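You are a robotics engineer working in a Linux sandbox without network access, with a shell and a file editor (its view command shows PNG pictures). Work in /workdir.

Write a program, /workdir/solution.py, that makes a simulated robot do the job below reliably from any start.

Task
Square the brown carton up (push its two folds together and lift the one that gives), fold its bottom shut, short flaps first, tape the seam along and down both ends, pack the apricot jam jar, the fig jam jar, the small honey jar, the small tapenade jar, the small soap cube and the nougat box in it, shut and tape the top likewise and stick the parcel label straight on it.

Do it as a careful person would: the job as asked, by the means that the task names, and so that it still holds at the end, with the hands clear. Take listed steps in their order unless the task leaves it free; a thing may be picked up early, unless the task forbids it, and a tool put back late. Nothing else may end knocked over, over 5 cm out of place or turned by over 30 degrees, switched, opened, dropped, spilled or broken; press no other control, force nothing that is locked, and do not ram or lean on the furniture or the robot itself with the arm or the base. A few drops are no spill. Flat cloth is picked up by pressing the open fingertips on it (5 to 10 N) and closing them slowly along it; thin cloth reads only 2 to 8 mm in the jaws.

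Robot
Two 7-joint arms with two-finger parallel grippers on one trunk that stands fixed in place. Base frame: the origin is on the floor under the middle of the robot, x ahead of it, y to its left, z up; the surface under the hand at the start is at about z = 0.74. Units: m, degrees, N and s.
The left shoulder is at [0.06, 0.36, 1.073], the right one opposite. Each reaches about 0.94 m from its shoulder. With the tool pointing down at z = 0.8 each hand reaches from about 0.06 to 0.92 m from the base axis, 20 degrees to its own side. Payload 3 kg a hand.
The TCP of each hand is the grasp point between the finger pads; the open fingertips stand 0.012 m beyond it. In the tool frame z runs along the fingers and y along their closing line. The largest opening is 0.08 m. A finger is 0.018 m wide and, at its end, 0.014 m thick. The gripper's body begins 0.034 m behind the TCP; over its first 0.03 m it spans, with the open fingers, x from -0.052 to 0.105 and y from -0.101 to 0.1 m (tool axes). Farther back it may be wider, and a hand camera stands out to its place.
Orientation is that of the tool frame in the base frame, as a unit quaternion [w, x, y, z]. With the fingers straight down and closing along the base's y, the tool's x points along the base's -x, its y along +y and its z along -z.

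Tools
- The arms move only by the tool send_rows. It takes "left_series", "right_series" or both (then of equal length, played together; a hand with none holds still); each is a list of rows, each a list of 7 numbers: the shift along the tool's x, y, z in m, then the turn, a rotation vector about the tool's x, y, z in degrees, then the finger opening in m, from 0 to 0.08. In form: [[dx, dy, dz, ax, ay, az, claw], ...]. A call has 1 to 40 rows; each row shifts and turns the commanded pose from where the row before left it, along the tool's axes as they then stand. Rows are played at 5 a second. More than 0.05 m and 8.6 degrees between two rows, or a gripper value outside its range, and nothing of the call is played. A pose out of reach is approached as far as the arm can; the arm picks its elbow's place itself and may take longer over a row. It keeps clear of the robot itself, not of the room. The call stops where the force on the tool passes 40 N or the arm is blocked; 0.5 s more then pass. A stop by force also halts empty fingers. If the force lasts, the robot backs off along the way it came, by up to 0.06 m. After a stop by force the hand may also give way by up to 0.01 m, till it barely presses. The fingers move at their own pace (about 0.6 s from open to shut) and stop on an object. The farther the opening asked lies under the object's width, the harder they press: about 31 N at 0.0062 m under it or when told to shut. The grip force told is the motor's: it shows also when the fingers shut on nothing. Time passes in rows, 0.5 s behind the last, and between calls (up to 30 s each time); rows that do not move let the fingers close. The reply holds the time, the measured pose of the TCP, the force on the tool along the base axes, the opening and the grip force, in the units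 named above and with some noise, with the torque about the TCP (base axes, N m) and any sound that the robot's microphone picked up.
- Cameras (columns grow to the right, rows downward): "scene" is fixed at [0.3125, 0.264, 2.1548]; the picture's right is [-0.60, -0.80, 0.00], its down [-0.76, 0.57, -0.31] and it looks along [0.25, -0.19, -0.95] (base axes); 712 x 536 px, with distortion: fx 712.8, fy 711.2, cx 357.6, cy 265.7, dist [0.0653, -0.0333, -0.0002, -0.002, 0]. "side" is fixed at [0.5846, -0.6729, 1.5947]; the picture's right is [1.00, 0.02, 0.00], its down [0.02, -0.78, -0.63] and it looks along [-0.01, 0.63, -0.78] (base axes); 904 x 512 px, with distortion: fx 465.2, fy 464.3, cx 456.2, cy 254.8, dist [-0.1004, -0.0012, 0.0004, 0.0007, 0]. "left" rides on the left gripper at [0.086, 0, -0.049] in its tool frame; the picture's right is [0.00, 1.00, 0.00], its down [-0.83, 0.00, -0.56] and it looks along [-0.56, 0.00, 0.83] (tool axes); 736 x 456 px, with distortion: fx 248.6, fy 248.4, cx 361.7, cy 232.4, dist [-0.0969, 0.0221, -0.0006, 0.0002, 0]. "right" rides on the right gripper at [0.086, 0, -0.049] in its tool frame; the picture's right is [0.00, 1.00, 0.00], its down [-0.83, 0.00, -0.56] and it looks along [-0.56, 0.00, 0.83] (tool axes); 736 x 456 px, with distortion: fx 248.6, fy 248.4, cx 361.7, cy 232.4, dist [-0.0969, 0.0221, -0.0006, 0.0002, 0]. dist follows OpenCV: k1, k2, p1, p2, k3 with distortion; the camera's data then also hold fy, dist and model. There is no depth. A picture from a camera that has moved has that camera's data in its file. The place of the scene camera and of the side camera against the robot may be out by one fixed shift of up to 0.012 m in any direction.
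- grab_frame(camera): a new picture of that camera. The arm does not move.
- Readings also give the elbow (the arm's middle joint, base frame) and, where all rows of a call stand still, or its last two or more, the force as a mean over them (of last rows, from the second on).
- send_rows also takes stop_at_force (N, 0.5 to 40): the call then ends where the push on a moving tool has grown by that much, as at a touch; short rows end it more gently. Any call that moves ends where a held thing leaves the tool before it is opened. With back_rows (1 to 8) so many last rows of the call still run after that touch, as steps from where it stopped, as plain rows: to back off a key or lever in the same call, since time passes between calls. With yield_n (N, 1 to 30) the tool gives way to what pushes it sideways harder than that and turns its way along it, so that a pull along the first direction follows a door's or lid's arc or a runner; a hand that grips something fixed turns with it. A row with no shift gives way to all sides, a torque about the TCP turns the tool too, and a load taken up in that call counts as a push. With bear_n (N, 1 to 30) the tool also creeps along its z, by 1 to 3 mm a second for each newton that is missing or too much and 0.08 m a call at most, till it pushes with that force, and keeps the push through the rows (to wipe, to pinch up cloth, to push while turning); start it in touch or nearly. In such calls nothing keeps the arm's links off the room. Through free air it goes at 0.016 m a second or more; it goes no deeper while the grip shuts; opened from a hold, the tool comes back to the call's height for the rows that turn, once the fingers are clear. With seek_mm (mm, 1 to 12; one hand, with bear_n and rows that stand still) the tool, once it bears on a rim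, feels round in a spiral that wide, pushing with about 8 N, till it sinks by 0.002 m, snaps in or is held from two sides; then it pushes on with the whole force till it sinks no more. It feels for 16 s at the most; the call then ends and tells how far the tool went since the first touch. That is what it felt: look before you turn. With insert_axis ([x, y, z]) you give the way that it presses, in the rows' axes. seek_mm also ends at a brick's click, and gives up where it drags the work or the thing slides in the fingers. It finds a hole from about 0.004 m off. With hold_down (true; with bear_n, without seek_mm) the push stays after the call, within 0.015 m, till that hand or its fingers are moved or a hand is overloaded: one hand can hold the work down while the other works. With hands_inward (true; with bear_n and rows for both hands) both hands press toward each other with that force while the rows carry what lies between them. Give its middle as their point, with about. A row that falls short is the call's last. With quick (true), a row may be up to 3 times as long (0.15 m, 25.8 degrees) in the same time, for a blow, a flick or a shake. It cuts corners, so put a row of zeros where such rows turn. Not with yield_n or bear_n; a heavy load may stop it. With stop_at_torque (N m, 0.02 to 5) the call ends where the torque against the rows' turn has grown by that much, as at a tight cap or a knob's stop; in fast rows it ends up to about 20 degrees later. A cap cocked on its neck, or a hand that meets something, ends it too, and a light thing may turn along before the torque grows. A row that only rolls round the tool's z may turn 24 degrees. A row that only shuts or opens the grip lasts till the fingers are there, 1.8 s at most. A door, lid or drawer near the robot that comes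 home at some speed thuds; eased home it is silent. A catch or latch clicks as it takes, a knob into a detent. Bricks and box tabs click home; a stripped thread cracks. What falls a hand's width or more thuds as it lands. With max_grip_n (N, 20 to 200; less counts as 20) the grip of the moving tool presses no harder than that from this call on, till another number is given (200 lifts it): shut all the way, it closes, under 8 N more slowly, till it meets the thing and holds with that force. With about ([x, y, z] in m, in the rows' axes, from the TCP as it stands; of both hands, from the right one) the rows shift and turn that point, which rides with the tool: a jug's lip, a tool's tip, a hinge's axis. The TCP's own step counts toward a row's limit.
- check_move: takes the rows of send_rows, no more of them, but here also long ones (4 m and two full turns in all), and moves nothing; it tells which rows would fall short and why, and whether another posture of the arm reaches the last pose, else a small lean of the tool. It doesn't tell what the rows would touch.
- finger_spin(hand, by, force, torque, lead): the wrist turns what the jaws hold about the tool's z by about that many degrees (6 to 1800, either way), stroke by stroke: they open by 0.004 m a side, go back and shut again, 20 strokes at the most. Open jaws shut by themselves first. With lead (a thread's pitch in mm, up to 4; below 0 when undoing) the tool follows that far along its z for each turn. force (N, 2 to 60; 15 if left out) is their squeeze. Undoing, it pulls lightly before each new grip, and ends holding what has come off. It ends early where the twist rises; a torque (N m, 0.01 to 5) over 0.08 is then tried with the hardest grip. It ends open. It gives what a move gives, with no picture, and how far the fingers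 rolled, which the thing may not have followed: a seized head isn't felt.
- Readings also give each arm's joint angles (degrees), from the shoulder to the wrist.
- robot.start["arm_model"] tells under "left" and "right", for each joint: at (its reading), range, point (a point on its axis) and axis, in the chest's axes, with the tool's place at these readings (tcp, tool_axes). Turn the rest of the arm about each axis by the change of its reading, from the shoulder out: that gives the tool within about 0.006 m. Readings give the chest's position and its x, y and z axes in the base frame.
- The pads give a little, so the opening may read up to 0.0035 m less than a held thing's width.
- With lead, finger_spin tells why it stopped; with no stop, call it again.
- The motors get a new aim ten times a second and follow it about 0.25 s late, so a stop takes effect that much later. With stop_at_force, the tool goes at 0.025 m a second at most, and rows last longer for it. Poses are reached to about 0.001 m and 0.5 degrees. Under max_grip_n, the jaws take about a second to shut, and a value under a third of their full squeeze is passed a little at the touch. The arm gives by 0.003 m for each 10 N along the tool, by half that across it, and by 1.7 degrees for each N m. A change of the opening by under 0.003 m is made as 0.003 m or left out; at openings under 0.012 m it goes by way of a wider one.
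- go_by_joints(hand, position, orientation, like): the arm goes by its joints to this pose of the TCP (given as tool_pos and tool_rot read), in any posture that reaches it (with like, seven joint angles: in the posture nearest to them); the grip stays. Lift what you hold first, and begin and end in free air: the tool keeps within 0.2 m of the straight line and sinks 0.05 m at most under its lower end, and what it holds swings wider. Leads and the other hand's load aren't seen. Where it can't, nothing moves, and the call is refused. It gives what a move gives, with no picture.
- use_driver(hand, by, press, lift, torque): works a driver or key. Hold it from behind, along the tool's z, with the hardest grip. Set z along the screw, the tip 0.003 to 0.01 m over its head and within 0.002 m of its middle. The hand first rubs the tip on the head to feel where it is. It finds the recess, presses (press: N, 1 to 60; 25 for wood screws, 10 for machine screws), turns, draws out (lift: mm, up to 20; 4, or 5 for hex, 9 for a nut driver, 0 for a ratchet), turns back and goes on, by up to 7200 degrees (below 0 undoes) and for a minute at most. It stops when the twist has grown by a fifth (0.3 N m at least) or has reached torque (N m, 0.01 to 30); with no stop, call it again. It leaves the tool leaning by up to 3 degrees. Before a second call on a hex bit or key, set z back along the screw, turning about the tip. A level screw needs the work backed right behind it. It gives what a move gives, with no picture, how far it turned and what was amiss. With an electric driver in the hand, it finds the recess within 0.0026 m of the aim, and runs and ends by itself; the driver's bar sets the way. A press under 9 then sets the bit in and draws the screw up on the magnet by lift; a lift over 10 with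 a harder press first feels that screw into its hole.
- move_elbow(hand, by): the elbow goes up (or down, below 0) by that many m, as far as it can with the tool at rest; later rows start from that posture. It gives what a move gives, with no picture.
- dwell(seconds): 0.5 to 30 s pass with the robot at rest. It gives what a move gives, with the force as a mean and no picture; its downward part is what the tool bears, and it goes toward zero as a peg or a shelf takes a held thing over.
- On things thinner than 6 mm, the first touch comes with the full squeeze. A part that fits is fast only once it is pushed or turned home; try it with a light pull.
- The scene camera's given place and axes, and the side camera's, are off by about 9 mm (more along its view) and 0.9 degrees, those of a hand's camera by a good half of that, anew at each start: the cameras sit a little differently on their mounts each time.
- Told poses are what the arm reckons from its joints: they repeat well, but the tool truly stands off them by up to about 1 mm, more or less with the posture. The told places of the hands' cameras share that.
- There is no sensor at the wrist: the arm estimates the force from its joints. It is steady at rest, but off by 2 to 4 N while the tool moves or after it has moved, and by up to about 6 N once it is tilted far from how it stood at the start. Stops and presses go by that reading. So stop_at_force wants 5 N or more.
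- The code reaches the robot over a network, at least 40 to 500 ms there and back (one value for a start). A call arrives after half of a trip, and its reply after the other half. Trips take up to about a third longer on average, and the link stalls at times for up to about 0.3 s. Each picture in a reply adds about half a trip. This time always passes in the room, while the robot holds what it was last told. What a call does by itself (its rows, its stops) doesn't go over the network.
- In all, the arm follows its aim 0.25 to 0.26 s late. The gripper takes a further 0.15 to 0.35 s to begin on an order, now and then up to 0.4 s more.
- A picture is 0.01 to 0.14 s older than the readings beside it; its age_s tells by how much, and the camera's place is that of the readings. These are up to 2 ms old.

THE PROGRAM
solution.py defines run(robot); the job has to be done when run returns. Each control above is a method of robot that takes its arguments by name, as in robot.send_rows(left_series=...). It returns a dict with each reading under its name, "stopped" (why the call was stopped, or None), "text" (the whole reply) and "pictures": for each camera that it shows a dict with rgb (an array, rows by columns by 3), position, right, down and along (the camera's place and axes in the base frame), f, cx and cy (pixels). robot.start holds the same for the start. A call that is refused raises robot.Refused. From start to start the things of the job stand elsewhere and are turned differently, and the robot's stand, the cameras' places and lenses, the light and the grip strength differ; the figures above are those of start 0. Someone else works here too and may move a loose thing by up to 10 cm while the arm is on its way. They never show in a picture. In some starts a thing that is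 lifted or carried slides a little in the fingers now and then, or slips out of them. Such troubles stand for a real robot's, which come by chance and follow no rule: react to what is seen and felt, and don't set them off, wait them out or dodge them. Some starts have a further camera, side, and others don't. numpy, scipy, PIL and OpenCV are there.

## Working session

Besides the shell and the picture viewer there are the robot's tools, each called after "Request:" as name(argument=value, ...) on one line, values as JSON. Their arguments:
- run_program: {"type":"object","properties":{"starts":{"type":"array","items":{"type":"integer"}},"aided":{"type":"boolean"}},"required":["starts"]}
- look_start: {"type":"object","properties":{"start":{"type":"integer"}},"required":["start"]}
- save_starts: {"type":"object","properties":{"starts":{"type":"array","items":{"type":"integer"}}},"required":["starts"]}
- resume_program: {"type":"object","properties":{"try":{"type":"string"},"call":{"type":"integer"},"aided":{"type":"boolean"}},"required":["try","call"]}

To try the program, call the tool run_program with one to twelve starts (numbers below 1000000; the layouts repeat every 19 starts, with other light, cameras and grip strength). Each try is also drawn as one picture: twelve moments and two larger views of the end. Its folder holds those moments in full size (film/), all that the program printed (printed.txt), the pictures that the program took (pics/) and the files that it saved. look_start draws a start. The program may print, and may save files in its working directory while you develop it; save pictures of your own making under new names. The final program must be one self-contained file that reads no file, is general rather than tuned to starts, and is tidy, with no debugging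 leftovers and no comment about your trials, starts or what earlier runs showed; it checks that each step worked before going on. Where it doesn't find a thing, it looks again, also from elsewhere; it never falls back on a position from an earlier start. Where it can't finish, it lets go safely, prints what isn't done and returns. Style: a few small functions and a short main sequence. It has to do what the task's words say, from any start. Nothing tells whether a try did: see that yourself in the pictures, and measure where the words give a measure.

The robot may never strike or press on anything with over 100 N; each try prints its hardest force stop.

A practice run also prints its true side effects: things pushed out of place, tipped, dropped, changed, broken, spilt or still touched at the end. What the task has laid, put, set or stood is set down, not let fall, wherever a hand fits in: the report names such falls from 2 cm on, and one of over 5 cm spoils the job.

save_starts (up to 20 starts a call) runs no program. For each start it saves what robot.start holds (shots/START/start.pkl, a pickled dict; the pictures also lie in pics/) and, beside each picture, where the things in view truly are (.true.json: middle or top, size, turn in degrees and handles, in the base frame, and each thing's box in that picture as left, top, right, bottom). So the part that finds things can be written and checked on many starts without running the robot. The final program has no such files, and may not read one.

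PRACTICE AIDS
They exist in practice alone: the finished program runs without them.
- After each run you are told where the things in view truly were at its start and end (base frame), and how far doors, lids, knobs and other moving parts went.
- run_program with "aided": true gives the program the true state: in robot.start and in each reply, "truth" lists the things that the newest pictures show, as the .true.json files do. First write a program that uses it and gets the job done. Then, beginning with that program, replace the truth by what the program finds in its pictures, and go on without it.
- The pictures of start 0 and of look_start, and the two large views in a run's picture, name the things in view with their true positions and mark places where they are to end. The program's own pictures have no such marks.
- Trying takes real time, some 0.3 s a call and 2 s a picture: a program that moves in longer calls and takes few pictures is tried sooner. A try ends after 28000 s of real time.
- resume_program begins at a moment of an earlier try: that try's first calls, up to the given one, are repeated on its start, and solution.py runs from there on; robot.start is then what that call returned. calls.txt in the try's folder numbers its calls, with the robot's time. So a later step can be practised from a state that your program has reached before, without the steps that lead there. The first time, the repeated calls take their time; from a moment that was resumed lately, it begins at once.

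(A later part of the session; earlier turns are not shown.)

```bash
cd /workdir && cat src/c_box.py
```

```text
# ---------------------------------------------------------------- squaring and turning the carton

FLAT = {'flat': 2, 'gaping': 14, 'wide': 27}     # how far the flat carton is open: at first, and where it has sprung back
LYING = {'tube': lying_shape(0.1025, 0.0725, (-1, 1)), 'on end': lying_shape(0.0725, 0.1025, (-1,)),
         **{form: flat_shape(angle) for form, angle in FLAT.items()}}
UPRIGHT, AJAR, SHUT = (0, 0, 0, 0), (90, 90, 52, 52), (90, 90, 90, 90)


class Box(namedtuple('Box', 'x y yaw form height', defaults=(0.0,))):
    """The carton: its form is a way of lying or, where it stands, the angles of its flaps. The seam runs `along`."""

    @property
    def shape(self):
        return LYING.get(self.form) or box_shape(self.height, self.form)

    @property
    def along(self):
        return turn(Z, self.yaw) @ X

    @property
    def across(self):
        return turn(Z, self.yaw) @ Y

    def at(self, along=0.0, across=0.0, up=0.0):
        return vec(self.x, self.y, TABLE + self.height + up) + along * self.along + across * self.across

    def hinge(self, side):
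        if abs(side @ self.along) > 0.5:
            return self.at(up=-0.0045) + HALF_LONG * side
        return self.at(up=-0.0015) + HALF_WIDE * side


def raised(poses, by):
    return {h: (p[0] + by * Z, *p[1:]) for h, p in poses.items()}


def free_place(wanted, half, yaw, things, xs):
    """The place near `wanted`, at one of the xs, where an oblong keeps clear of the things (x, y, radius)."""
    def merit(place):
        beyond = np.abs((things[:, :2] - place) @ turn(Z, yaw)[:2, :2]) - half
        room = np.linalg.norm(np.maximum(beyond, 0), axis=1) + np.minimum(beyond.max(1), 0) - things[:, 2]
        return min(room.min(), 0.02) - 0.05 * np.linalg.norm(place - wanted)
    return max((vec(x, y) for x in xs for y in wanted[1] + np.arange(-0.12, 0.121, 0.005)), key=merit)


def drag_flat(arms, flat, goal):
    """Presses on the middle of the flat carton and draws it over the table."""
    hand, middle, end = 'left' if flat.y > 0 else 'right', flat.at(up=0.0155), goal.at(up=0.0155)
    arms.home()
    arms.move({hand: [(middle + 0.1 * Z,), (middle + 0.013 * Z,)]})
    arms.move({hand: [(middle,), (end + 0.005 * unit(end - middle),)]}, 0.01)
    arms.shift(hand, 0.1 * Z)


def at_folds(x, y, yaw, squeeze, angle=2, leans=(12, 12), press=0.0):
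    """Both hands at the folds of the carton, which lies flat around (x, y) and is opened by `angle`."""
    u = turn(Z, yaw) @ X
    fixed = vec(x, y, TABLE + 0.006) - (0.17 - squeeze) * u
    gives = (vec(x, y, TABLE + 0.0078 + 0.14 * sin(angle) - press)
             + (0.03 + 0.14 * cos(angle) + 0.003 * sin(angle) - squeeze) * u)
    left, right = lean(-u, -leans[0], -1), lean(u, -leans[1], -1)
    return {'left': (fixed + left @ vec(0.009, 0, -0.0075), left, 0.05),
            'right': (gives + right @ vec(0.009, 0, -0.001), right, 0.05)}


def slide_flat(arms, flat, place):
    """Takes the flat carton by its folds and slides it to `place`, its folds left and right."""
    def poses(squeeze, up=0.0, pose=flat[:3]):
        return raised(at_folds(*pose, squeeze, FLAT[flat.form]), up)

    arms.follow([poses(0.025, 0.1), poses(0.025, 0.022)], 0.03)
    arms.follow([poses(-0.012, 0.018), poses(-0.012, 0.001), poses(0.002)], 0.005)
    arms.follow([poses(0.002, 0, pose) for pose in np.linspace(flat[:3], (*place, -90), 7)], 0.015, 4)


def part_layers(arms, x, y):
    """Pushes the folds together and lifts them a little, so that the lower layer sags away."""
    arms.follow([at_folds(x, y, -90, 0.003), raised(at_folds(x, y, -90, 0.003), 0.02)]
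                + [raised(at_folds(x, y, -90, s, leans=(-2, -2)), 0.02) for s in (0.003, 0.009)], 0.003, 4)


def open_tube(arms, x, y):
    """Goes on pushing, lifts the fold that gives and bends the tube past square."""
    def opened(angle, shift=0.105, squeeze=0.003, left=-15):
        back = max(0.0, 0.0273 - 0.0655 / np.tan(np.radians(angle)))       # the wall meets the left hand's body
        press = np.interp(angle, (50, 85, 100, 150), (0, 0.008, 0.008, 0.003))
        leans = left, np.interp(angle, (30, 45, 85), (12, 25, 40))
        poses = at_folds(x, y - shift, -90, squeeze, angle, leans, press)
        poses['left'] = (poses['left'][0] + vec(0, back, 0.0055 if left < 0 else 0.001), *poses['left'][1:])
        return poses

    arms.follow([opened(20, 0, 0.006, 10), opened(30, 0, 0.004, 10), opened(38, 0, 0.004, 10)], 0.007)
    arms.follow([opened(38, 0.05, 0.004, 8), opened(45, 0.105, 0.004, 0)], 0.012)
    arms.follow([opened(55, squeeze=0.004)], 0.004)
    arms.follow([opened(a) for a in (65, 75, 85, 93, 100)], 0.008)
    arms.move({'left': [(arms.aim['left'][0] + by,) for by in (vec(0, 0.01, 0.03), vec(0, 0.14, 0.2))]})
    arms.move({'right': [opened(a, squeeze=0.002)['right'] for a in arc(107, 137, 6)]}, 0.012)
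    arms.call('dwell', seconds=8)                   # the creases take a while to set
    arms.move({'right': [opened(a, squeeze=0)['right'] for a in arc(130, 80, 10)]}, 0.012)
    arms.shift('right', vec(0, -0.02, 0.08), step=0.02)


def square_up(arms, flat, tube):
    slide_flat(arms, flat, (tube.x, tube.y + 0.02))
    if flat.form == 'flat':
        part_layers(arms, tube.x, tube.y + 0.02)
    open_tube(arms, tube.x, tube.y + 0.02)


def pinch_card(arms):
    if not 0.0005 < arms.grip('right', 0.0) < 0.008:
        raise Failed('the fingers did not find the flap')


def stand_up(arms, lying, end):
    """Pinches the upper flap of the lying carton and stands it as `end`, with that flap on top."""
    reach = HALF_WIDE if end.yaw else HALF_LONG
    grasp, target = lying.at(-0.092, 0, 2 * reach + 0.002), end.at(up=0.0435) + reach * X
    level, halfway, upright = (turn(Y, a) @ frame(X, -Y) for a in (0, 45, 90))
    arms.home('left')
    arms.move({'right': [(grasp - 0.03 * X + 0.12 * Z, upright, 0.05), (grasp - 0.06 * X + 0.08 * Z, halfway),
                         (grasp - 0.05 * lying.along, turn(Z, lying.yaw) @ level)]})
    arms.go('right', grasp, step=0.015)
    pinch_card(arms)
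    arms.move({'right': [(vec(*grasp[:2], 1.0),), (vec(*(grasp + target)[:2] / 2, 1.03), halfway),
                         (vec(*target[:2], 1.0), upright), (target + 0.02 * Z,)]}, 0.025, 6)
    arms.go('right', target, step=0.006)
    arms.grip('right', 0.03)
    arms.shift('right', 0.08 * Z)


def swing_round(arms, box, end):
    """Pinches the far long flap and turns the standing carton till it stands as `end`."""
    grasp, target = (b.hinge(-b.across) + (FLAP - 0.025) * Z for b in (box, end))
    arms.home('left')
    arms.move({'right': [(grasp + 0.08 * Z, down(box.yaw), 0.04), (grasp,)]}, 0.03)
    pinch_card(arms)
    arms.move({'right': [(grasp + 0.01 * Z,), (target + 0.01 * Z, down(end.yaw)), (target,)]}, 0.01, 6)
    arms.grip('right', 0.03)
    arms.shift('right', 0.08 * Z)


def tip_over(arms, box, goal):
    """Takes the carton between both hands and stands it on an end, open toward the robot."""
    def poses(corner, roll, gap, yaw=0.0):
        rot = turn(Z, yaw) @ turn(Y, roll - 50)
        return {h: (corner + rot @ (s * (0.0835 + gap) - 0.024 * Z), rot @ lean(s, 8, -1), 0.024)
                for h, s in SIDES.items()}

    start, end = box.at(-0.103), goal.at(0.05, 0, 0.206)
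    arms.follow([poses(start + 0.12 * Z, 50, 0.08, box.yaw), poses(start + 0.06 * Z, 0, 0.06, box.yaw)])
    for hand in HANDS:
        arms.posture(hand, (7, 16, 36, 137, -107, 41, 46))
    arms.follow([poses(start + 0.02 * Z, 0, 0.02, box.yaw), poses(start, 0, 0.012, box.yaw)])
    arms.follow([poses(start, 0, -0.004, box.yaw)], 0.004)
    arms.follow([poses(start + (end - start) * r / 90 * (X + Y) + (0.206 * sin(r) + ON_FLAPS * (cos(r) - 1) + 0.02) * Z,
                       r, -0.004, box.yaw * (1 - r / 90)) for r in arc(0, 90)], 0.02, 5)
    arms.follow([poses(end, 90, -0.004), poses(end, 90, 0.015)], 0.005)
    arms.follow([poses(end + 0.1 * Z - 0.04 * X, 50, 0.06)])


# ---------------------------------------------------------------- flaps

def on_flap(box, side, angle, rot, claw, face=1, gap=0.0, lever=0.054):
    """Pose that touches a flap's outer (1) or inner (-1) face. Angle 0 is upright, 90 shut."""
    radius = np.interp(angle, (30, 70), (lever, 0.04))
    tilt = np.degrees(np.arctan2(rot[:, 2] @ side, -rot[2, 2]))
    edge = box.hinge(side) + FLAP * (Z * cos(angle) - side * sin(angle))
    angle = max(angle, tilt) if face > 0 else min(angle, tilt)      # else its edge meets the finger's side
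    outward, normal = Z * cos(angle) - side * sin(angle), face * (side * cos(angle) + Z * sin(angle))
    return touch(edge - (FLAP - radius) * outward, normal, rot, claw, gap + 0.0015)


def bend_pair(arms, box, left, first, last, leans, camera=-1):
    """Bends two opposite flaps, the left hand's toward `left`, to an angle and eases them back to rest.

    `leans` holds how far each hand leans outward at a flap that is spread and at one that is upright.
    """
    first, last = vec(*first), np.broadcast_to(last, 2)
    face, ways = np.sign(last[0] - first[0]), np.abs(last - first)
    rest = last - face * np.minimum(ways, 60)

    def poses(angles, gap=0.0):
        return {h: on_flap(box, s, a, lean(s, np.interp(a, (-50, 0), tilts), camera), 0.06, face, gap)
                for h, s, a, tilts in zip(HANDS, (left, -left), angles, leans)}
    arms.follow([raised(poses(first, 0.018), 0.07), poses(first, 0.018)])
    arms.follow([poses(first + face * np.minimum(a, ways)) for a in arc(0, ways.max())], 0.01)
    arms.follow([poses(a) for a in arc(last, rest)] + [raised(poses(rest, 0.01), 0.08)], 0.02)


def bend_long(arms, box, last, leans):
    bend_pair(arms, box, box.across, box.form[2:], last, [leans] * 2)


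def bend_short(arms, box, last):
    """Bends the short flaps from the sides or, where the seam points ahead, from the near and the far end."""
    if box.yaw > 45:
        bend_pair(arms, box, box.along, box.form[1::-1], last, [(75, 75)] * 2, 1)
    else:
        arms.move({'left': (box.at(-0.15, 0.15, 0.17), down(0)), 'right': (box.at(0.1, -0.15, 0.17), down(90))})
        bend_pair(arms, box, -box.along, box.form[:2], last, [(10, 28), (0, 14)])


def on_seam(box, up, swing=45, lift=0):
    """Left hand with one finger on the left flap; swung round that finger, the other one comes onto the right flap."""
    side, fingers = turn(Z, swing) @ box.across, turn(Z, swing) @ box.along
    return touch(box.at(-0.008, 0.029, up) - 0.037 * fingers, Z, turn(side, lift) @ lean(side, 30, -1), 0.06)


def on_flank(box, up):
    """Left hand with both fingers on the left flap, out of the gun's way."""
    return touch(box.at(-0.02, 0.05, up), Z, lean(box.across, 45, -1), 0.08)


def fold_long_flaps(arms, box):
    """Holds the short flaps down and folds the long ones over them; the left hand keeps them shut."""
    holder = lean(box.across, 20)

    def hold(up):
        return touch(box.at(across=0.0085, up=up), Z, holder, 0.08)

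    def right(angle, gap=0.0):
        pos, rot, claw = on_flap(box, -box.across, angle, lean(-box.across, 70), 0.02, gap=gap, lever=0.066)
        return pos + 0.03 * box.along, rot, claw

    def left(angle, gap=0.0):
        pos, rot, claw = on_flap(box, box.across, angle, lean(box.across, 30, -1), 0.06, gap=gap)
        return pos - 0.045 * box.along, rot, claw

    arms.move({'left': [(box.at(0, 0.1, 0.17), down(), 0.08), hold(0.1)],
               'right': [(box.at(0.03, -0.17, 0.12), down()), right(-30, 0.015)]})
    if box.form not in (AJAR, SHUT):
        arms.move({'left': [hold(0.05), hold(-0.008)]}, 0.008)
    arms.move({'right': [right(a) for a in arc(-30, 60)]}, 0.008)
    arms.shift('left', -0.11 * holder[:, 2], step=0.02)
    arms.move({'left': [(box.at(-0.04, 0.16, 0.15), down()), (box.at(-0.04, 0.16, 0.13), left(0)[1]), left(-30, 0.025)]})
    arms.move({'left': [left(a) for a in arc(-30, 60)]}, 0.008)
    arms.follow([{'left': left(a), 'right': right(a)} for a in (75, 90)], 0.006)
    arms.move({'left': [on_seam(box, -0.001, swing, 5) for swing in arc(0, 45)] + [on_seam(box, -0.0045)]}, 0.008, 6)
    arms.move({'right': [right(80), (box.at(0.03, -0.15, 0.12),)]}, 0.025)


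# ---------------------------------------------------------------- tape

ROLLER = vec(-0.188, -0.034, 0.0)       # the gun's roller, seen from the hand that holds it
TAB = 0.052                             # how far the roller runs down the end walls
RISING = ((0, 20, 40, 55, 68, 82, 100), (0, 0, 10, 30, 55, 80, 90),     # the gun's pitch and swing, the roller's height
          (0.029, 0.0285, 0.0265, 0.0235, 0.04, 0.06, 0.07))


def on_handle(gun, spin=0):
    return placed((-0.046, -0.016, TABLE + 0.029), gun)[0, 0], down(gun[2] + spin)


def grip_gun(arms, grasp, rot, force=200):
    """Takes the handle as deep as the hand gets down; returns by how much that falls short."""
    arms.go('right', grasp + 0.2 * Z, rot, 0.055)
    arms.go('right', grasp, step=0.005, stop_at_force=10)
    short = arms.aim['right'][0][2] - grasp[2]
    if short > 0.001:
        arms.shift('right', 0.003 * Z)
    if short > 0.016 or abs(arms.grip('right', 0.0, max_grip_n=force) - 0.022) > 0.003:
        raise Failed('the fingers did not find the handle of the tape gun')
    return short


def lay_gun(arms, gun, height, spin=0):
    """Carries the held gun at this height over the table to the pose `gun` and lays it down."""
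    grasp, rot = on_handle(gun, spin)
    over = grasp + height * Z
    arms.move({'right': [(vec(*arms.aim['right'][0][:2], over[2]),), (over, rot), (grasp + 0.025 * Z,)]}, 0.015, 5)
    arms.go('right', grasp, step=0.0025, stop_at_force=8)
    arms.grip('right', 0.05)
    arms.shift('right', 0.15 * Z)


def topple_gun(arms, gun):
    """Eases the gun, which stands on an edge, over onto its plate."""
    fits = {side: fit([arms.view('right')], standing_gun_shape(side), gun, (0.04, 0.04, 10)) for side in (1, -1)}
    side = max(fits, key=lambda side: fits[side][1])
    gun = fits[side][0]
    note('topple', fits)  #D
    over_roll = placed((0.012, 0, TABLE + 0.097), gun)[0, 0]
    arms.move({'right': [(over_roll + 0.14 * Z, down((gun[2] + 90) % 180 - 90), 0.08), (over_roll + 0.1 * Z,)]})
    arms.go('right', over_roll, step=0.005, stop_at_force=8)
    aside = side * turn(Z, gun[2]) @ Y      # the finger rises with the roll; a level push would only slide the gun
    arms.move({'right': [(over_roll + on * aside + up * Z,) for on, up in ((0.014, 0), (0.04, 0.016), (0.09, 0.021))]}, 0.005, stop_at_force=10)
    arms.shift('right', 0.14 * Z)


def flip_gun(arms, gun, goal):
    """Lifts the upturned gun by the end of its handle, so that it swings down in a light grip, and lays it over at `goal`."""
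    def swung(pose, side, angle, height=0.285):
        point = placed((0.145 - 0.285 * cos(angle), 0.016 * side, TABLE + 0.029 + height * sin(angle)), pose)[0, 0]
        away = (point - SHOULDERS['right']) * (X + Y)
        return point - unit(away) * max(0.0, np.linalg.norm(away) - 0.775) * sin(angle)      # stays within reach

    grip_gun(arms, swung(gun, 1, 0), down((gun[2] + 90) % 180 - 90), force=20)
    half_turn = 180 * (abs(gun[2]) < 90) + goal[2]
    arms.move({'right': [(swung(gun, 1, a),) for a in arc(0, 60)] + [(swung(gun, 1, 90, 0.3),)]}, 0.015)
    arms.move({'right': [(swung(goal, -1, 90, 0.3), down(half_turn / 2)),
                         (None, turn(turn(Z, goal[2]) @ Y, -20) @ down(half_turn))]}, 0.02, 6)
    arms.go('right', swung(goal, -1, 90, 0.24), step=0.003, stop_at_force=6)
    height = arms.aim['right'][0][2] - TABLE - 0.029
    arms.move({'right': [(swung(goal, -1, a, height),) for a in arc(90, 0)]}, 0.012)
    arms.grip('right', 0.05, max_grip_n=200)
    arms.go('right', swung(goal, -1, 0) + 0.2 * Z, down(half_turn))


class Taping:
    """One run of the held gun, whose roller is led through points (along, up, tilt, across) around the carton."""

    END = HALF_LONG + 0.0015

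    def __init__(self, arms, box):
        self.arms, self.box, self.slip, self.heard = arms, box, np.zeros(3), ''
        self.taken = self.see_gun()

    def hand(self, roller, rot):
        """Hand pose that puts the roller's axle there, however the gun has slipped."""
        held = rot @ turn(Y, self.slip[2])
        return roller - rot @ ROLLER - held @ vec(self.slip[0], 0, self.slip[1]), held

    def pose(self, along, up, tilt, across=0.0, twist=0.0):
        pos, rot = self.hand(self.box.at(along, across, up), turn(self.box.across, -tilt) @ frame(self.box.across, Z))
        return pos, turn(self.box.across, twist) @ rot

    def rising(self, gun):
        """Hand poses that bring the gun upright. The table bears its nose till it hangs steeply, as it may pivot in the grip."""
        grasp, rot = on_handle(gun)
        first, last = (grasp + rot @ ROLLER)[:2], vec(0.68, min(gun[1], self.box.y - 0.19))
        poses = []
        for part in np.linspace(0, 1, 13):
            pitch, swing, up = (np.interp(part, np.linspace(0, 1, 7), values) for values in RISING)
            rot = turn(Z, gun[2] + part * (self.box.yaw - gun[2])) @ turn(Y, pitch) @ turn(X, swing) @ down()
            poses.append(self.hand(vec(*first + part * (last - first), TABLE + up), rot))
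        return poses

    def see_gun(self):
        """Where the gun is seen along the hand's x and z, and how it is turned between the fingers."""
        view, (pos, rot) = copy(self.arms.view('right')), self.arms.pose('right')
        axes = rot @ frame(-Y, X)
        view.place, view.axes = ZOOM * (view.place - pos) @ axes, axes.T @ view.axes
        pose, merit = fit([view], held_gun_shape(), np.zeros(3), (0.022 * ZOOM, 0.015 * ZOOM, 15))
        note('gun seen', f0(pose / (ZOOM, ZOOM, 1), K3 * 10), merit); inhand('')  #D
        return pose / (ZOOM, ZOOM, 1) if merit > FAIR else np.zeros(3)

    def roll(self, points, step=0.008, twist=4.0):
        """Returns how far the roller is held back (along, up) at the last point, some 0.45 mm a newton."""
        self.arms.move({'right': [self.pose(*p) for p in points]}, step, twist)
        self.heard += self.arms.reading['text'].partition('heard')[2]
        if self.arms.width('right') > 0.027 + 0.0005 * sum(points[-1][4:]):
            raise Failed('the tape gun is caught')
        (pos, rot), (aim, aim_rot) = self.arms.pose('right'), self.arms.aim['right']
        lag = pos - aim + (rot - aim_rot) @ ROLLER
        return vec(lag @ self.box.along, lag[2], 0)

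    def press(self, point, way, give, free):
        """Moves the roller from `point` along `way`, and no farther, till the card holds it back by `give`."""
        width, gone, length = self.arms.width('right'), 0.0, np.linalg.norm(way)
        while True:
            held = (self.roll([point + gone * unit(way)], 0.004) - free) @ unit(give)
            miss, prised = np.linalg.norm(give) - held, self.arms.width('right') > width + 0.0004
            if miss < 0.0004 or prised or gone >= length:
                note('press', f0((gone, held), 1e4), prised)  #D
                return point + gone * unit(way)
            gone = min(length, gone + max(0.8 * miss, 0.001))

    def up_far_wall(self):
        """A weak grip gives before the tape sticks; twisted against the handle, the fingers press harder."""
        self.roll([(self.END + 0.03, -TAB, -10, -0.125), (self.END + 0.028, -TAB, -10)], 0.02)
        self.slip = self.see_gun() - self.taken
        free = self.roll([(self.END + 0.022, -TAB, -10)])
        far = self.press(vec(self.END + 0.012, -TAB, -10), -0.013 * X, vec(0.0062, 0, 0), free)[0] - 0.001
        for twist in range(0, 19, 3):
            if (self.roll([(far, -TAB, -10, 0, twist)]) - free)[0] > 0.006:
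                break
        note('twist', twist)  #D
        self.roll([(far, -0.008, -10, 0, 1.1 * twist)])
        self.slip[0] -= 0.0005 * twist          # the handle creeps down as it is twisted
        self.roll([(far, -0.008, -10)])
        if ' rip' not in self.heard:
            raise Failed('no tape is heard coming off the roll')
        self.roll([(far - 0.004 + 0.012 * cos(a), 0.016 * sin(a), -10) for a in (0, 30, 60, 90)], 0.004)
        return self.press(vec(far - 0.014, 0.014, -10), -0.013 * Y, vec(0, 0.0028, 0), free)[1]

    def along_seam(self, up):
        """The left hand holds the seam shut till the tape does, and then steps aside."""
        self.roll([(self.END - 0.04, up, -5), (0.036, up, -5)])
        self.arms.move({'left': [on_seam(self.box, 0.004), on_flank(self.box, 0.004), on_flank(self.box, -0.004)]}, 0.01, 6)
        self.roll([(-0.017, up, 0), (-0.047, up, 20), (-0.072, up - 0.001, 40), (0.008 - self.END, up - 0.001, 55)])
        self.roll([(-self.END - 0.004, up + 0.003, 62), (-self.END - 0.017, 0.012, 70), (-self.END - 0.026, -0.006, 78)], 0.004)
        if 'snap' in self.heard:
            raise Failed('the tape has torn')

    def down_near_wall(self):
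        """The left hand backs the carton from behind; tilting the gun at the end brings its blade onto the tape."""
        def behind(gap, up):
            return touch(box.at(self.END, 0.005, up), box.along, lean(box.across, 15, -1), 0.0, gap)

        arms, box = self.arms, self.box
        free = self.roll([(-self.END - 0.021, -0.006, 78)], 0.004)
        arms.move({'left': [on_flank(box, 0.03), behind(0.014, 0.03), behind(0.008, -0.018)]}, 0.02)
        arms.move({'left': behind(-0.001, -0.018)}, 0.004)
        near = self.press(vec(-self.END - 0.014, -0.006, 78), 0.012 * X, vec(-0.0028, -0.0022, 0), free)[0] + 0.001
        self.roll([(near, -TAB, 78)], 0.005)
        self.roll([(near, -TAB, 55), (near - 0.001, -TAB, 46), (near - 0.001, -TAB, 36)], twist=3)
        if 'snap' not in self.heard:
            self.roll([(near - 0.001, -TAB, 28)], twist=3)
        self.roll([(near - 0.035, -TAB, 36), (near - 0.035, -TAB + 0.01, 30, -0.13)], 0.02)
        arms.move({'left': [behind(0.01, -0.018), behind(0.01, 0.06), (box.at(-0.05, 0.22, 0.2), lean(Y, 0, -1), 0.08)]})

    def run(self, gun):
        """Tapes the carton and lays the gun back in its place, also where the run has to be broken off."""
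        try:
            self.arms.move({'right': self.rising(gun)}, 0.02, 5)
            self.along_seam(self.up_far_wall())
            self.down_near_wall()
        except Failed as trouble:
            if self.arms.width('right') < 0.015:
                raise
            print('Trouble:', trouble)
            self.arms.shift('right', max(0.0, self.pose(0, 0.04, 0)[0][2] - self.arms.aim['right'][0][2]) * Z, step=0.02)
            self.arms.move({'right': self.pose(0.05, 0.04, 0, -0.18)}, 0.02, 5)
        for first in (12, 9, 6, 3):
            with suppress(OutOfReach):
                self.arms.move({'right': self.rising(gun)[first:first - 3:-1]}, 0.02, 5)
        self.arms.move({'right': self.rising(gun)[0]}, 0.004, stop_at_force=10)
        self.arms.grip('right', 0.05)
        self.arms.shift('right', 0.15 * Z)


# ---------------------------------------------------------------- packing

def over_good(good, at, up=0.0, spin=0):
    end, row = good.slot
    yaw = spin + (0 if end else (at[2] + 135) % 90 - 45)
    rot = turn(Z, yaw) @ lean(Y, -10 if row > 0 else 0, -1)     # leaning lifts the camera clear of the left flap
    away = vec(*at[:2], 0) - SHOULDERS['left'] * (X + Y)
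    rot = turn(np.cross(away, Z), np.clip(285 * (np.linalg.norm(away) - 0.785), 0, 25)) @ rot      # and reaches farther
    return vec(*at[:2], TRAY + good.height - good.grip + 0.012 + up), rot, 0.066


def take_good(arms, good, at, spin):
    """Looks at the thing once more from just above it, and takes it."""
    arms.move({'left': [over_good(good, at, 0.13, spin), over_good(good, at, 0.07, spin)]})
    at, merit = fit([arms.view('left')], good_shape(good, TRAY), at, (0.015, 0.015, 0 if good.slot[0] else 10))
    if merit < CLEAR:
        raise Failed(f'the {good.name} is no longer there')
    arms.move({'left': over_good(good, at, 0.03, spin)})
    blocked = arms.move({'left': over_good(good, at, 0, spin)}, 0.005, stop_at_force=10)
    if blocked or abs(arms.grip('left', 0.02) - good.width) > 0.013:
        raise Failed(f'the fingers did not find the {good.name}')


def put_good(arms, box, good):
    """Stands the held thing in its slot."""
    end, row = good.slot
    tilt = turn(Z, box.yaw) @ turn(Y, -15 * end)    # keeps the outer finger off the end wall
    base = box.at(0.066 * end, 0.003 + 0.033 * row, 0.008 + 0.007 * abs(end) - box.height)
    held, rot, _ = over_good(good, (0, 0, 0))
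    target = base + (held[2] - TRAY) * tilt[:, 2]
    if not end:                                     # the hand is as long as the carton and stays above it
        target[2] = box.at(up=-0.033 + 0.003 * (row > 0))[2]
    arms.move({'left': [(vec(*arms.aim['left'][0][:2], 0.94),), (vec(*target[:2], 0.94), tilt @ rot), (target + 0.04 * Z,)]}, 0.025)
    arms.go('left', target, step=0.008)
    arms.grip('left', arms.width('left') + 0.008)
    arms.move({'left': [(target + 0.02 * tilt[:, 2],), (vec(*target[:2], 0.93),)]}, 0.02)


# ---------------------------------------------------------------- label

Pinch = namedtuple('Pinch', 'roll skew at_feeder at_carton')     # how the hand holds the label; the arm's postures
PINCHES = (Pinch(1, 35, (10, 18, -5, 140, -110, 50, 45), (45, 27, 9, 120, -70, 68, 25)),
           Pinch(-1, 8, (-25, 16, 3, 138, 115, 38, -55), (20, 20, 18, 130, -120, 25, -125)))
LABEL_AT = (-0.008, 0.027)


def on_label(pinch, bend, ahead, pitch, claw=0.0):
    """Hand pose, one finger above the other, that holds the label's end just behind the point where it bends."""
    way = ahead * cos(pitch) - Z * sin(pitch)
    rot = frame(way, pinch.roll * np.cross(ahead, Z)) @ turn(Y, pinch.skew)
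    return bend - 0.022 * way - 0.012 * rot[:, 2], rot, claw


def take_label(arms, label):
    """Pinches the end that overhangs the feeder and peels the label off."""
    ahead = turn(Z, label[2]) @ X
    pinch = PINCHES[int(label[2] - np.degrees(np.arctan2(*(label - SHOULDERS['right'])[1::-1])) > 12)]
    bend = vec(*label[:2], FEEDER + 0.002) - 0.019 * ahead
    arms.move({'right': on_label(pinch, bend - 0.02 * ahead + 0.2 * Z, ahead, 90, 0.06)})
    arms.posture('right', pinch.at_feeder, *on_label(pinch, bend + 0.15 * Z, ahead, 35)[:2])
    arms.move({'right': on_label(pinch, bend - 0.04 * ahead + 0.028 * Z, ahead, 35, 0.06)})
    arms.move({'right': on_label(pinch, bend, ahead, 35, 0.06)}, 0.01)
    arms.grip('right', 0.0)
    grasp = arms.aim['right'][0]
    arms.move({'right': [(grasp + up * Z + on * ahead,) for up, on in ((0.05, 0.018), (0.13, 0.025), (0.2, 0))]}, 0.008)
    snap('label_held', 'right')  #D
    return pinch


def lay_label(arms, box, pinch):
    """Sets the free end down, holds it there with the left hand and draws the finger out from under the other end."""
    def hold(along, up, claw=0.0):
        return on_label(pinch, box.at(LABEL_AT[0] + along, LABEL_AT[1], up), box.along, 40, claw)

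    def press(along, up, tilt=0, aside=0.0):
        return touch(box.at(LABEL_AT[0] + along, LABEL_AT[1] + aside, up), Z, lean(box.along, tilt, -1), 0.03)

    midway = np.mean([pinch.at_feeder, pinch.at_carton], 0), *on_label(pinch, box.at(0, -0.2, 0.2), box.along, 80)[:2]
    arms.go('left', box.at(0.02, 0.38, 0.22), lean(Y, 0, -1), 0.03)
    arms.posture('right', *midway)
    arms.posture('right', pinch.at_carton, *hold(0, 0.18)[:2])
    arms.move({'right': hold(0, 0.09)}, 0.02)
    snap('label_over', 'right', 'left')  #D
    arms.move({'right': [hold(-0.001, 0.049), hold(-0.011, 0.035), hold(-0.016, 0.02), hold(-0.018, 0.008)]}, 0.005)
    snap('label_down', 'right', 'left')  #D
    arms.move({'left': [press(0.042, 0.12, 20, 0.18), press(0.042, 0.025, 32, 0.04), press(0.042, 0.012, 32)]})
    arms.move({'left': [press(0.042, -0.005, 32), ()]}, 0.005)
    snap('label_pressed', 'right', 'left')  #D
    arms.grip('right', 0.014)
    arms.move({'right': [hold(-0.045, 0.008, 0.014), hold(-0.07, 0.015, 0.014)]}, 0.005)
    snap('label_out', 'right', 'left')  #D
    arms.move({'right': [(box.at(-0.12, -0.1, 0.07),), (box.at(-0.08, -0.2, 0.2),)]})
    arms.posture('right', *midway)
    arms.posture('right', USUAL, box.at(-0.04, -0.28, 0.24), down())
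    dabs = [press(along, up) for along in (0.012, -0.012, -0.032, -0.046) for up in (0.012, -0.005, -0.005, 0.012)]
    arms.move({'left': [press(0.042, 0.015, 32), press(0.012, 0.02)] + dabs}, 0.007)
```

Request:
run_program(starts=[95,96,97,98,99,100,101,102,103,104,105,106], aided=true)

```text
start 95: the program ran to its end; ended at 1533 s after 669 calls; force stops 0; side effects: none; picture: runs/067_start95/film.png
truly, at the start (base frame, m): brown carton middle [0.552, 0.057, 0.741], turned -55.0 degrees; apricot jam jar middle [0.734, 0.365, 0.774], turned -134.0 degrees; brown carton inside top [0.517, 0.033, 0.813], turned -55.0 degrees; fig jam jar middle [0.677, 0.305, 0.774], turned -134.0 degrees; small honey jar middle [0.795, 0.306, 0.774], turned -134.0 degrees; small tapenade jar middle [0.739, 0.247, 0.774], turned -134.0 degrees; small soap cube middle [0.672, 0.423, 0.767], turned -134.0 degrees; nougat box middle [0.616, 0.364, 0.765], turned -134.0 degrees; parcel label middle [0.621, -0.453, 0.815], turned -99.0 degrees; brown carton left bottom flap middle [0.469, 0.036, 0.747], turned to 0.0 degrees (shut 90.0, open 0.0); brown carton front bottom flap middle [0.484, 0.009, 0.741], turned to 0.0 degrees (shut 90.0, open 0.0); brown carton back bottom flap middle [0.564, -0.105, 0.75], turned to 0.0 degrees (shut 90.0, open 0.0); brown carton left wall middle [0.534, 0.082, 0.747], turned to 2.0 degrees (shut 90.0, open 0.0); brown carton back wall middle [0.632, -0.057, 0.75], turned to 178.0 degrees (shut 90.0, open 0.0); brown carton left top flap middle [0.599, 0.127, 0.747], turned to 0.0 degrees (shut 90.0, open 0.0); brown carton front top flap middle [0.619, 0.105, 0.741], turned to 0.0 degrees (shut 90.0, open 0.0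)
truly, at the end (base frame, m): brown carton middle [0.572, 0.05, 0.789], turned 0.0 degrees; apricot jam jar middle [0.64, -0.051, 0.775], turned -135.0 degrees; brown carton inside top [0.571, -0.021, 0.747], turned 0.0 degrees; fig jam jar middle [0.642, 0.015, 0.775], turned -136.0 degrees; small honey jar middle [0.504, -0.049, 0.775], turned -136.0 degrees; small tapenade jar middle [0.504, 0.018, 0.775], turned -135.0 degrees; small soap cube middle [0.572, -0.052, 0.765], turned -91.0 degrees; nougat box middle [0.573, 0.017, 0.763], turned -90.0 degrees; parcel label middle [0.621, -0.453, 0.815], turned -99.0 degrees; brown carton right top flap middle [0.638, -0.022, 0.833], turned to 89.7 degrees (shut 90.0, open 0.0); carton leaflet middle [0.928, -0.216, 0.873], turned -100.0 degrees; brown carton back top flap middle [0.572, -0.057, 0.836], turned to 89.7 degrees (shut 90.0, open 0.0); brown carton right wall middle [0.673, -0.022, 0.789], turned to 89.5 degrees (shut 90.0, open 0.0); brown carton front top flap middle [0.572, 0.015, 0.836], turned to 90.0 degrees (shut 90.0, open 0.0); brown carton back wall middle [0.572, -0.093, 0.789], turned to 90.5 degrees (shut 90.0, open 0.0); green tape gun middle [0.611, -0.257, 0.769], turned 1.0 degrees
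truly, parts that move: brown carton left bottom flap turns from 90 (shut) to 0 (open) degrees: 0 at the start, 0 to 102.7 on the way, 89.7 at the end; brown carton front bottom flap turns from 90 (shut) to 0 (open) degrees: 0 at the start, -57.2 to 90.3 on the way, 90 at the end; brown carton back bottom flap turns from 90 (shut) to 0 (open) degrees: 0 at the start, -56.9 to 90.3 on the way, 90 at the end; brown carton left wall turns from 90 (shut) to 0 (open) degrees: 2 at the start, 2 to 133.6 on the way, 89.5 at the end; brown carton back wall turns from 90 (shut) to 0 (open) degrees: 178 at the start, 46.4 to 178 on the way, 90.5 at the end; brown carton left top flap turns from 90 (shut) to 0 (open) degrees: 0 at the start, -99.2 to 110.2 on the way, 89.7 at the end; brown carton front top flap turns from 90 (shut) to 0 (open) degrees: 0 at the start, -146.5 to 90.3 on the way, 90 at the end; brown carton right bottom flap turns from 90 (shut) to 0 (open) degrees: -0 at the start, -0 to 102.6 on the way, 89.7 at the end

start 96: the program ran to its end; ended at 1815 s after 704 calls; force stops 0; side effects: none; picture: runs/067_start96/film.png
truly, at the start (base frame, m): brown carton middle [0.616, -0.018, 0.741], turned -71.0 degrees; apricot jam jar middle [0.778, 0.273, 0.774], turned -89.0 degrees; brown carton inside top [0.576, -0.032, 0.813], turned -71.0 degrees; fig jam jar middle [0.779, 0.191, 0.774], turned -89.0 degrees; small honey jar middle [0.863, 0.274, 0.774], turned -89.0 degrees; small tapenade jar middle [0.864, 0.192, 0.774], turned -89.0 degrees; small soap cube middle [0.693, 0.272, 0.767], turned -89.0 degrees; nougat box middle [0.694, 0.19, 0.765], turned -89.0 degrees; parcel label middle [0.74, -0.507, 0.815],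 turned -87.0 degrees; green tape gun middle [0.664, -0.318, 0.769], turned 1.0 degrees; brown carton back wall middle [0.66, -0.151, 0.75], turned to 178.0 degrees (shut 90.0, open 0.0); brown carton back bottom flap middle [0.582, -0.178, 0.75], turned to 0.0 degrees (shut 90.0, open 0.0); brown carton right bottom flap middle [0.595, -0.205, 0.744], turned to -0.0 degrees (shut 90.0, open 0.0); brown carton back top flap middle [0.739, -0.124, 0.75], turned to 0.0 degrees (shut 90.0, open 0.0); goods tray middle [0.778, 0.232, 0.748], turned -89.0 degrees; carton leaflet middle [0.974, -0.187, 0.873], turned -98.0 degrees
truly, at the end (base frame, m): brown carton middle [0.571, 0.038, 0.789], turned -1.0 degrees; apricot jam jar middle [0.637, -0.066, 0.775], turned -90.0 degrees; brown carton inside top [0.57, -0.034, 0.747], turned -1.0 degrees; fig jam jar middle [0.639, 0.001, 0.775], turned -89.0 degrees; small honey jar middle [0.496, -0.062, 0.775], turned -92.0 degrees; small tapenade jar middle [0.496, 0.005, 0.775], turned -87.0 degrees; small soap cube middle [0.569, -0.066, 0.765], turned -90.0 degrees; nougat box middle [0.57, 0.002, 0.763], turned -91.0 degrees; parcel label middle [0.74, -0.507, 0.815], turned -87.0 degrees; brown carton right top flap middle [0.636, -0.035, 0.833], turned to 89.7 degrees (shut 90.0, open 0.0); brown carton back top flap middle [0.57, -0.07, 0.836], turned to 89.7 degrees (shut 90.0, open 0.0); brown carton right wall middle [0.672, -0.036, 0.789], turned to 89.4 degrees (shut 90.0, open 0.0); carton leaflet middle [0.974, -0.187, 0.873], turned -98.0 degrees; brown carton front top flap middle [0.57, 0.002, 0.836], turned to 90.0 degrees (shut 90.0, open 0.0); brown carton back wall middle [0.57, -0.105, 0.789],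 turned to 90.6 degrees (shut 90.0, open 0.0); green tape gun middle [0.659, -0.316, 0.769], turned 7.0 degrees
truly, parts that move: brown carton back wall turns from 90 (shut) to 0 (open) degrees: 178 at the start, 46.4 to 178 on the way, 90.6 at the end; brown carton back bottom flap turns from 90 (shut) to 0 (open) degrees: 0 at the start, -57 to 90.3 on the way, 90 at the end; brown carton right bottom flap turns from 90 (shut) to 0 (open) degrees: -0 at the start, -0 to 103 on the way, 89.7 at the end; brown carton back top flap turns from 90 (shut) to 0 (open) degrees: 0 at the start, -124.6 to 90.3 on the way, 89.7 at the end; brown carton front bottom flap turns from 90 (shut) to 0 (open) degrees: 0 at the start, -56.9 to 90.3 on the way, 90 at the end; brown carton left bottom flap turns from 90 (shut) to 0 (open) degrees: 0 at the start, 0 to 102.7 on the way, 89.7 at the end; brown carton right top flap turns from 90 (shut) to 0 (open) degrees: -0 at the start, -98.7 to 113.6 on the way, 89.7 at the end; brown carton left wall turns from 90 (shut) to 0 (open) degrees: 2 at the start, 2 to 133.6 on the way, 89.4 at the end

start 97: the program ran to its end; ended at 1283 s after 507 calls; force stops 0; side effects: pc gun on the floor; picture: runs/067_start97/film.png
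truly, at the start (base frame, m): brown carton middle [0.615, 0.085, 0.741], turned -81.0 degrees; apricot jam jar middle [0.788, 0.381, 0.774], turned -174.0 degrees; brown carton inside top [0.573, 0.078, 0.813], turned -81.0 degrees; fig jam jar middle [0.707, 0.372, 0.774], turned -174.0 degrees; small honey jar middle [0.798, 0.296, 0.774], turned -174.0 degrees; small tapenade jar middle [0.717, 0.287, 0.774], turned -174.0 degrees; small soap cube middle [0.779, 0.465, 0.767], turned -174.0 degrees; nougat box middle [0.697, 0.456, 0.765], turned -174.0 degrees; parcel label middle [0.715, -0.402, 0.815], turned -87.0 degrees; green tape gun middle [0.675, -0.232, 0.769], turned 6.0 degrees; brown carton back wall middle [0.637, -0.053, 0.75], turned to 178.0 degrees (shut 90.0, open 0.0); brown carton back bottom flap middle [0.556, -0.066, 0.75], turned to 0.0 degrees (shut 90.0, open 0.0); brown carton back top flap middle [0.719, -0.039, 0.75], turned to 0.0 degrees (shut 90.0, open 0.0); brown carton front bottom flap middle [0.533, 0.072, 0.741], turned to 0.0 degrees (shut 90.0, open 0.0); brown carton front top flap middle [0.697, 0.099, 0.741], turned to 0.0 degrees (shut 90.0, open 0.0); brown carton left wall middle [0.61, 0.115, 0.747], turned to 2.0 degrees (shut 90.0, open 0.0)
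truly, at the end (base frame, m): brown carton middle [0.506, 0.058, 0.789], turned 1.0 degrees; apricot jam jar middle [0.575, -0.042, 0.775], turned -171.0 degrees; brown carton inside top [0.506, -0.014, 0.747], turned 1.0 degrees; fig jam jar middle [0.574, 0.024, 0.775], turned -171.0 degrees; small honey jar middle [0.438, -0.044, 0.775], turned -172.0 degrees; small tapenade jar middle [0.437, 0.022, 0.775], turned -172.0 degrees; small soap cube middle [0.507, -0.044, 0.765], turned -179.0 degrees; nougat box middle [0.505, 0.022, 0.763], turned -180.0 degrees; parcel label middle [0.715, -0.402, 0.815], turned -87.0 degrees; brown carton right top flap middle [0.573, -0.013, 0.833], turned to 89.7 degrees (shut 90.0, open 0.0); brown carton back top flap middle [0.507, -0.05, 0.836], turned to 90.0 degrees (shut 90.0, open 0.0); brown carton front top flap middle [0.506, 0.022, 0.836], turned to 90.1 degrees (shut 90.0, open 0.0); brown carton right wall middle [0.608, -0.013, 0.789], turned to 89.8 degrees (shut 90.0, open 0.0); brown carton back wall middle [0.508, -0.085, 0.789], turned to 90.2 degrees (shut 90.0, open 0.0); brown carton left top flap middle [0.44, -0.015, 0.833], turned to 89.7 degrees (shut 90.0, open 0.0); brown carton back bottom flap middle [0.507, -0.05, 0.741], turned to 90.0 degrees (shut 90.0, open 0.0)
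truly, parts that move: brown carton back wall turns from 90 (shut) to 0 (open) degrees: 178 at the start, 46.3 to 178 on the way, 90.2 at the end; brown carton back bottom flap turns from 90 (shut) to 0 (open) degrees: 0 at the start, -56.1 to 90.3 on the way, 90 at the end; brown carton back top flap turns from 90 (shut) to 0 (open) degrees: 0 at the start, -123.6 to 90.3 on the way, 90 at the end; brown carton front bottom flap turns from 90 (shut) to 0 (open) degrees: 0 at the start, -56.6 to 90.3 on the way, 90 at the end; brown carton front top flap turns from 90 (shut) to 0 (open) degrees: 0 at the start, -146.3 to 90.3 on the way, 90.1 at the end; brown carton left wall turns from 90 (shut) to 0 (open) degrees: 2 at the start, 2 to 133.7 on the way, 89.8 at the end; brown carton left bottom flap turns from 90 (shut) to 0 (open) degrees: 0 at the start, 0 to 102.7 on the way, 89.7 at the end; brown carton left top flap turns from 90 (shut) to 0 (open) degrees: 0 at the start, -99.2 to 108.4 on the way, 89.7 at the end

start 98: the program ran to its end; ended at 491 s after 213 calls; force stops 0; side effects: none; picture: runs/067_start98/film.png
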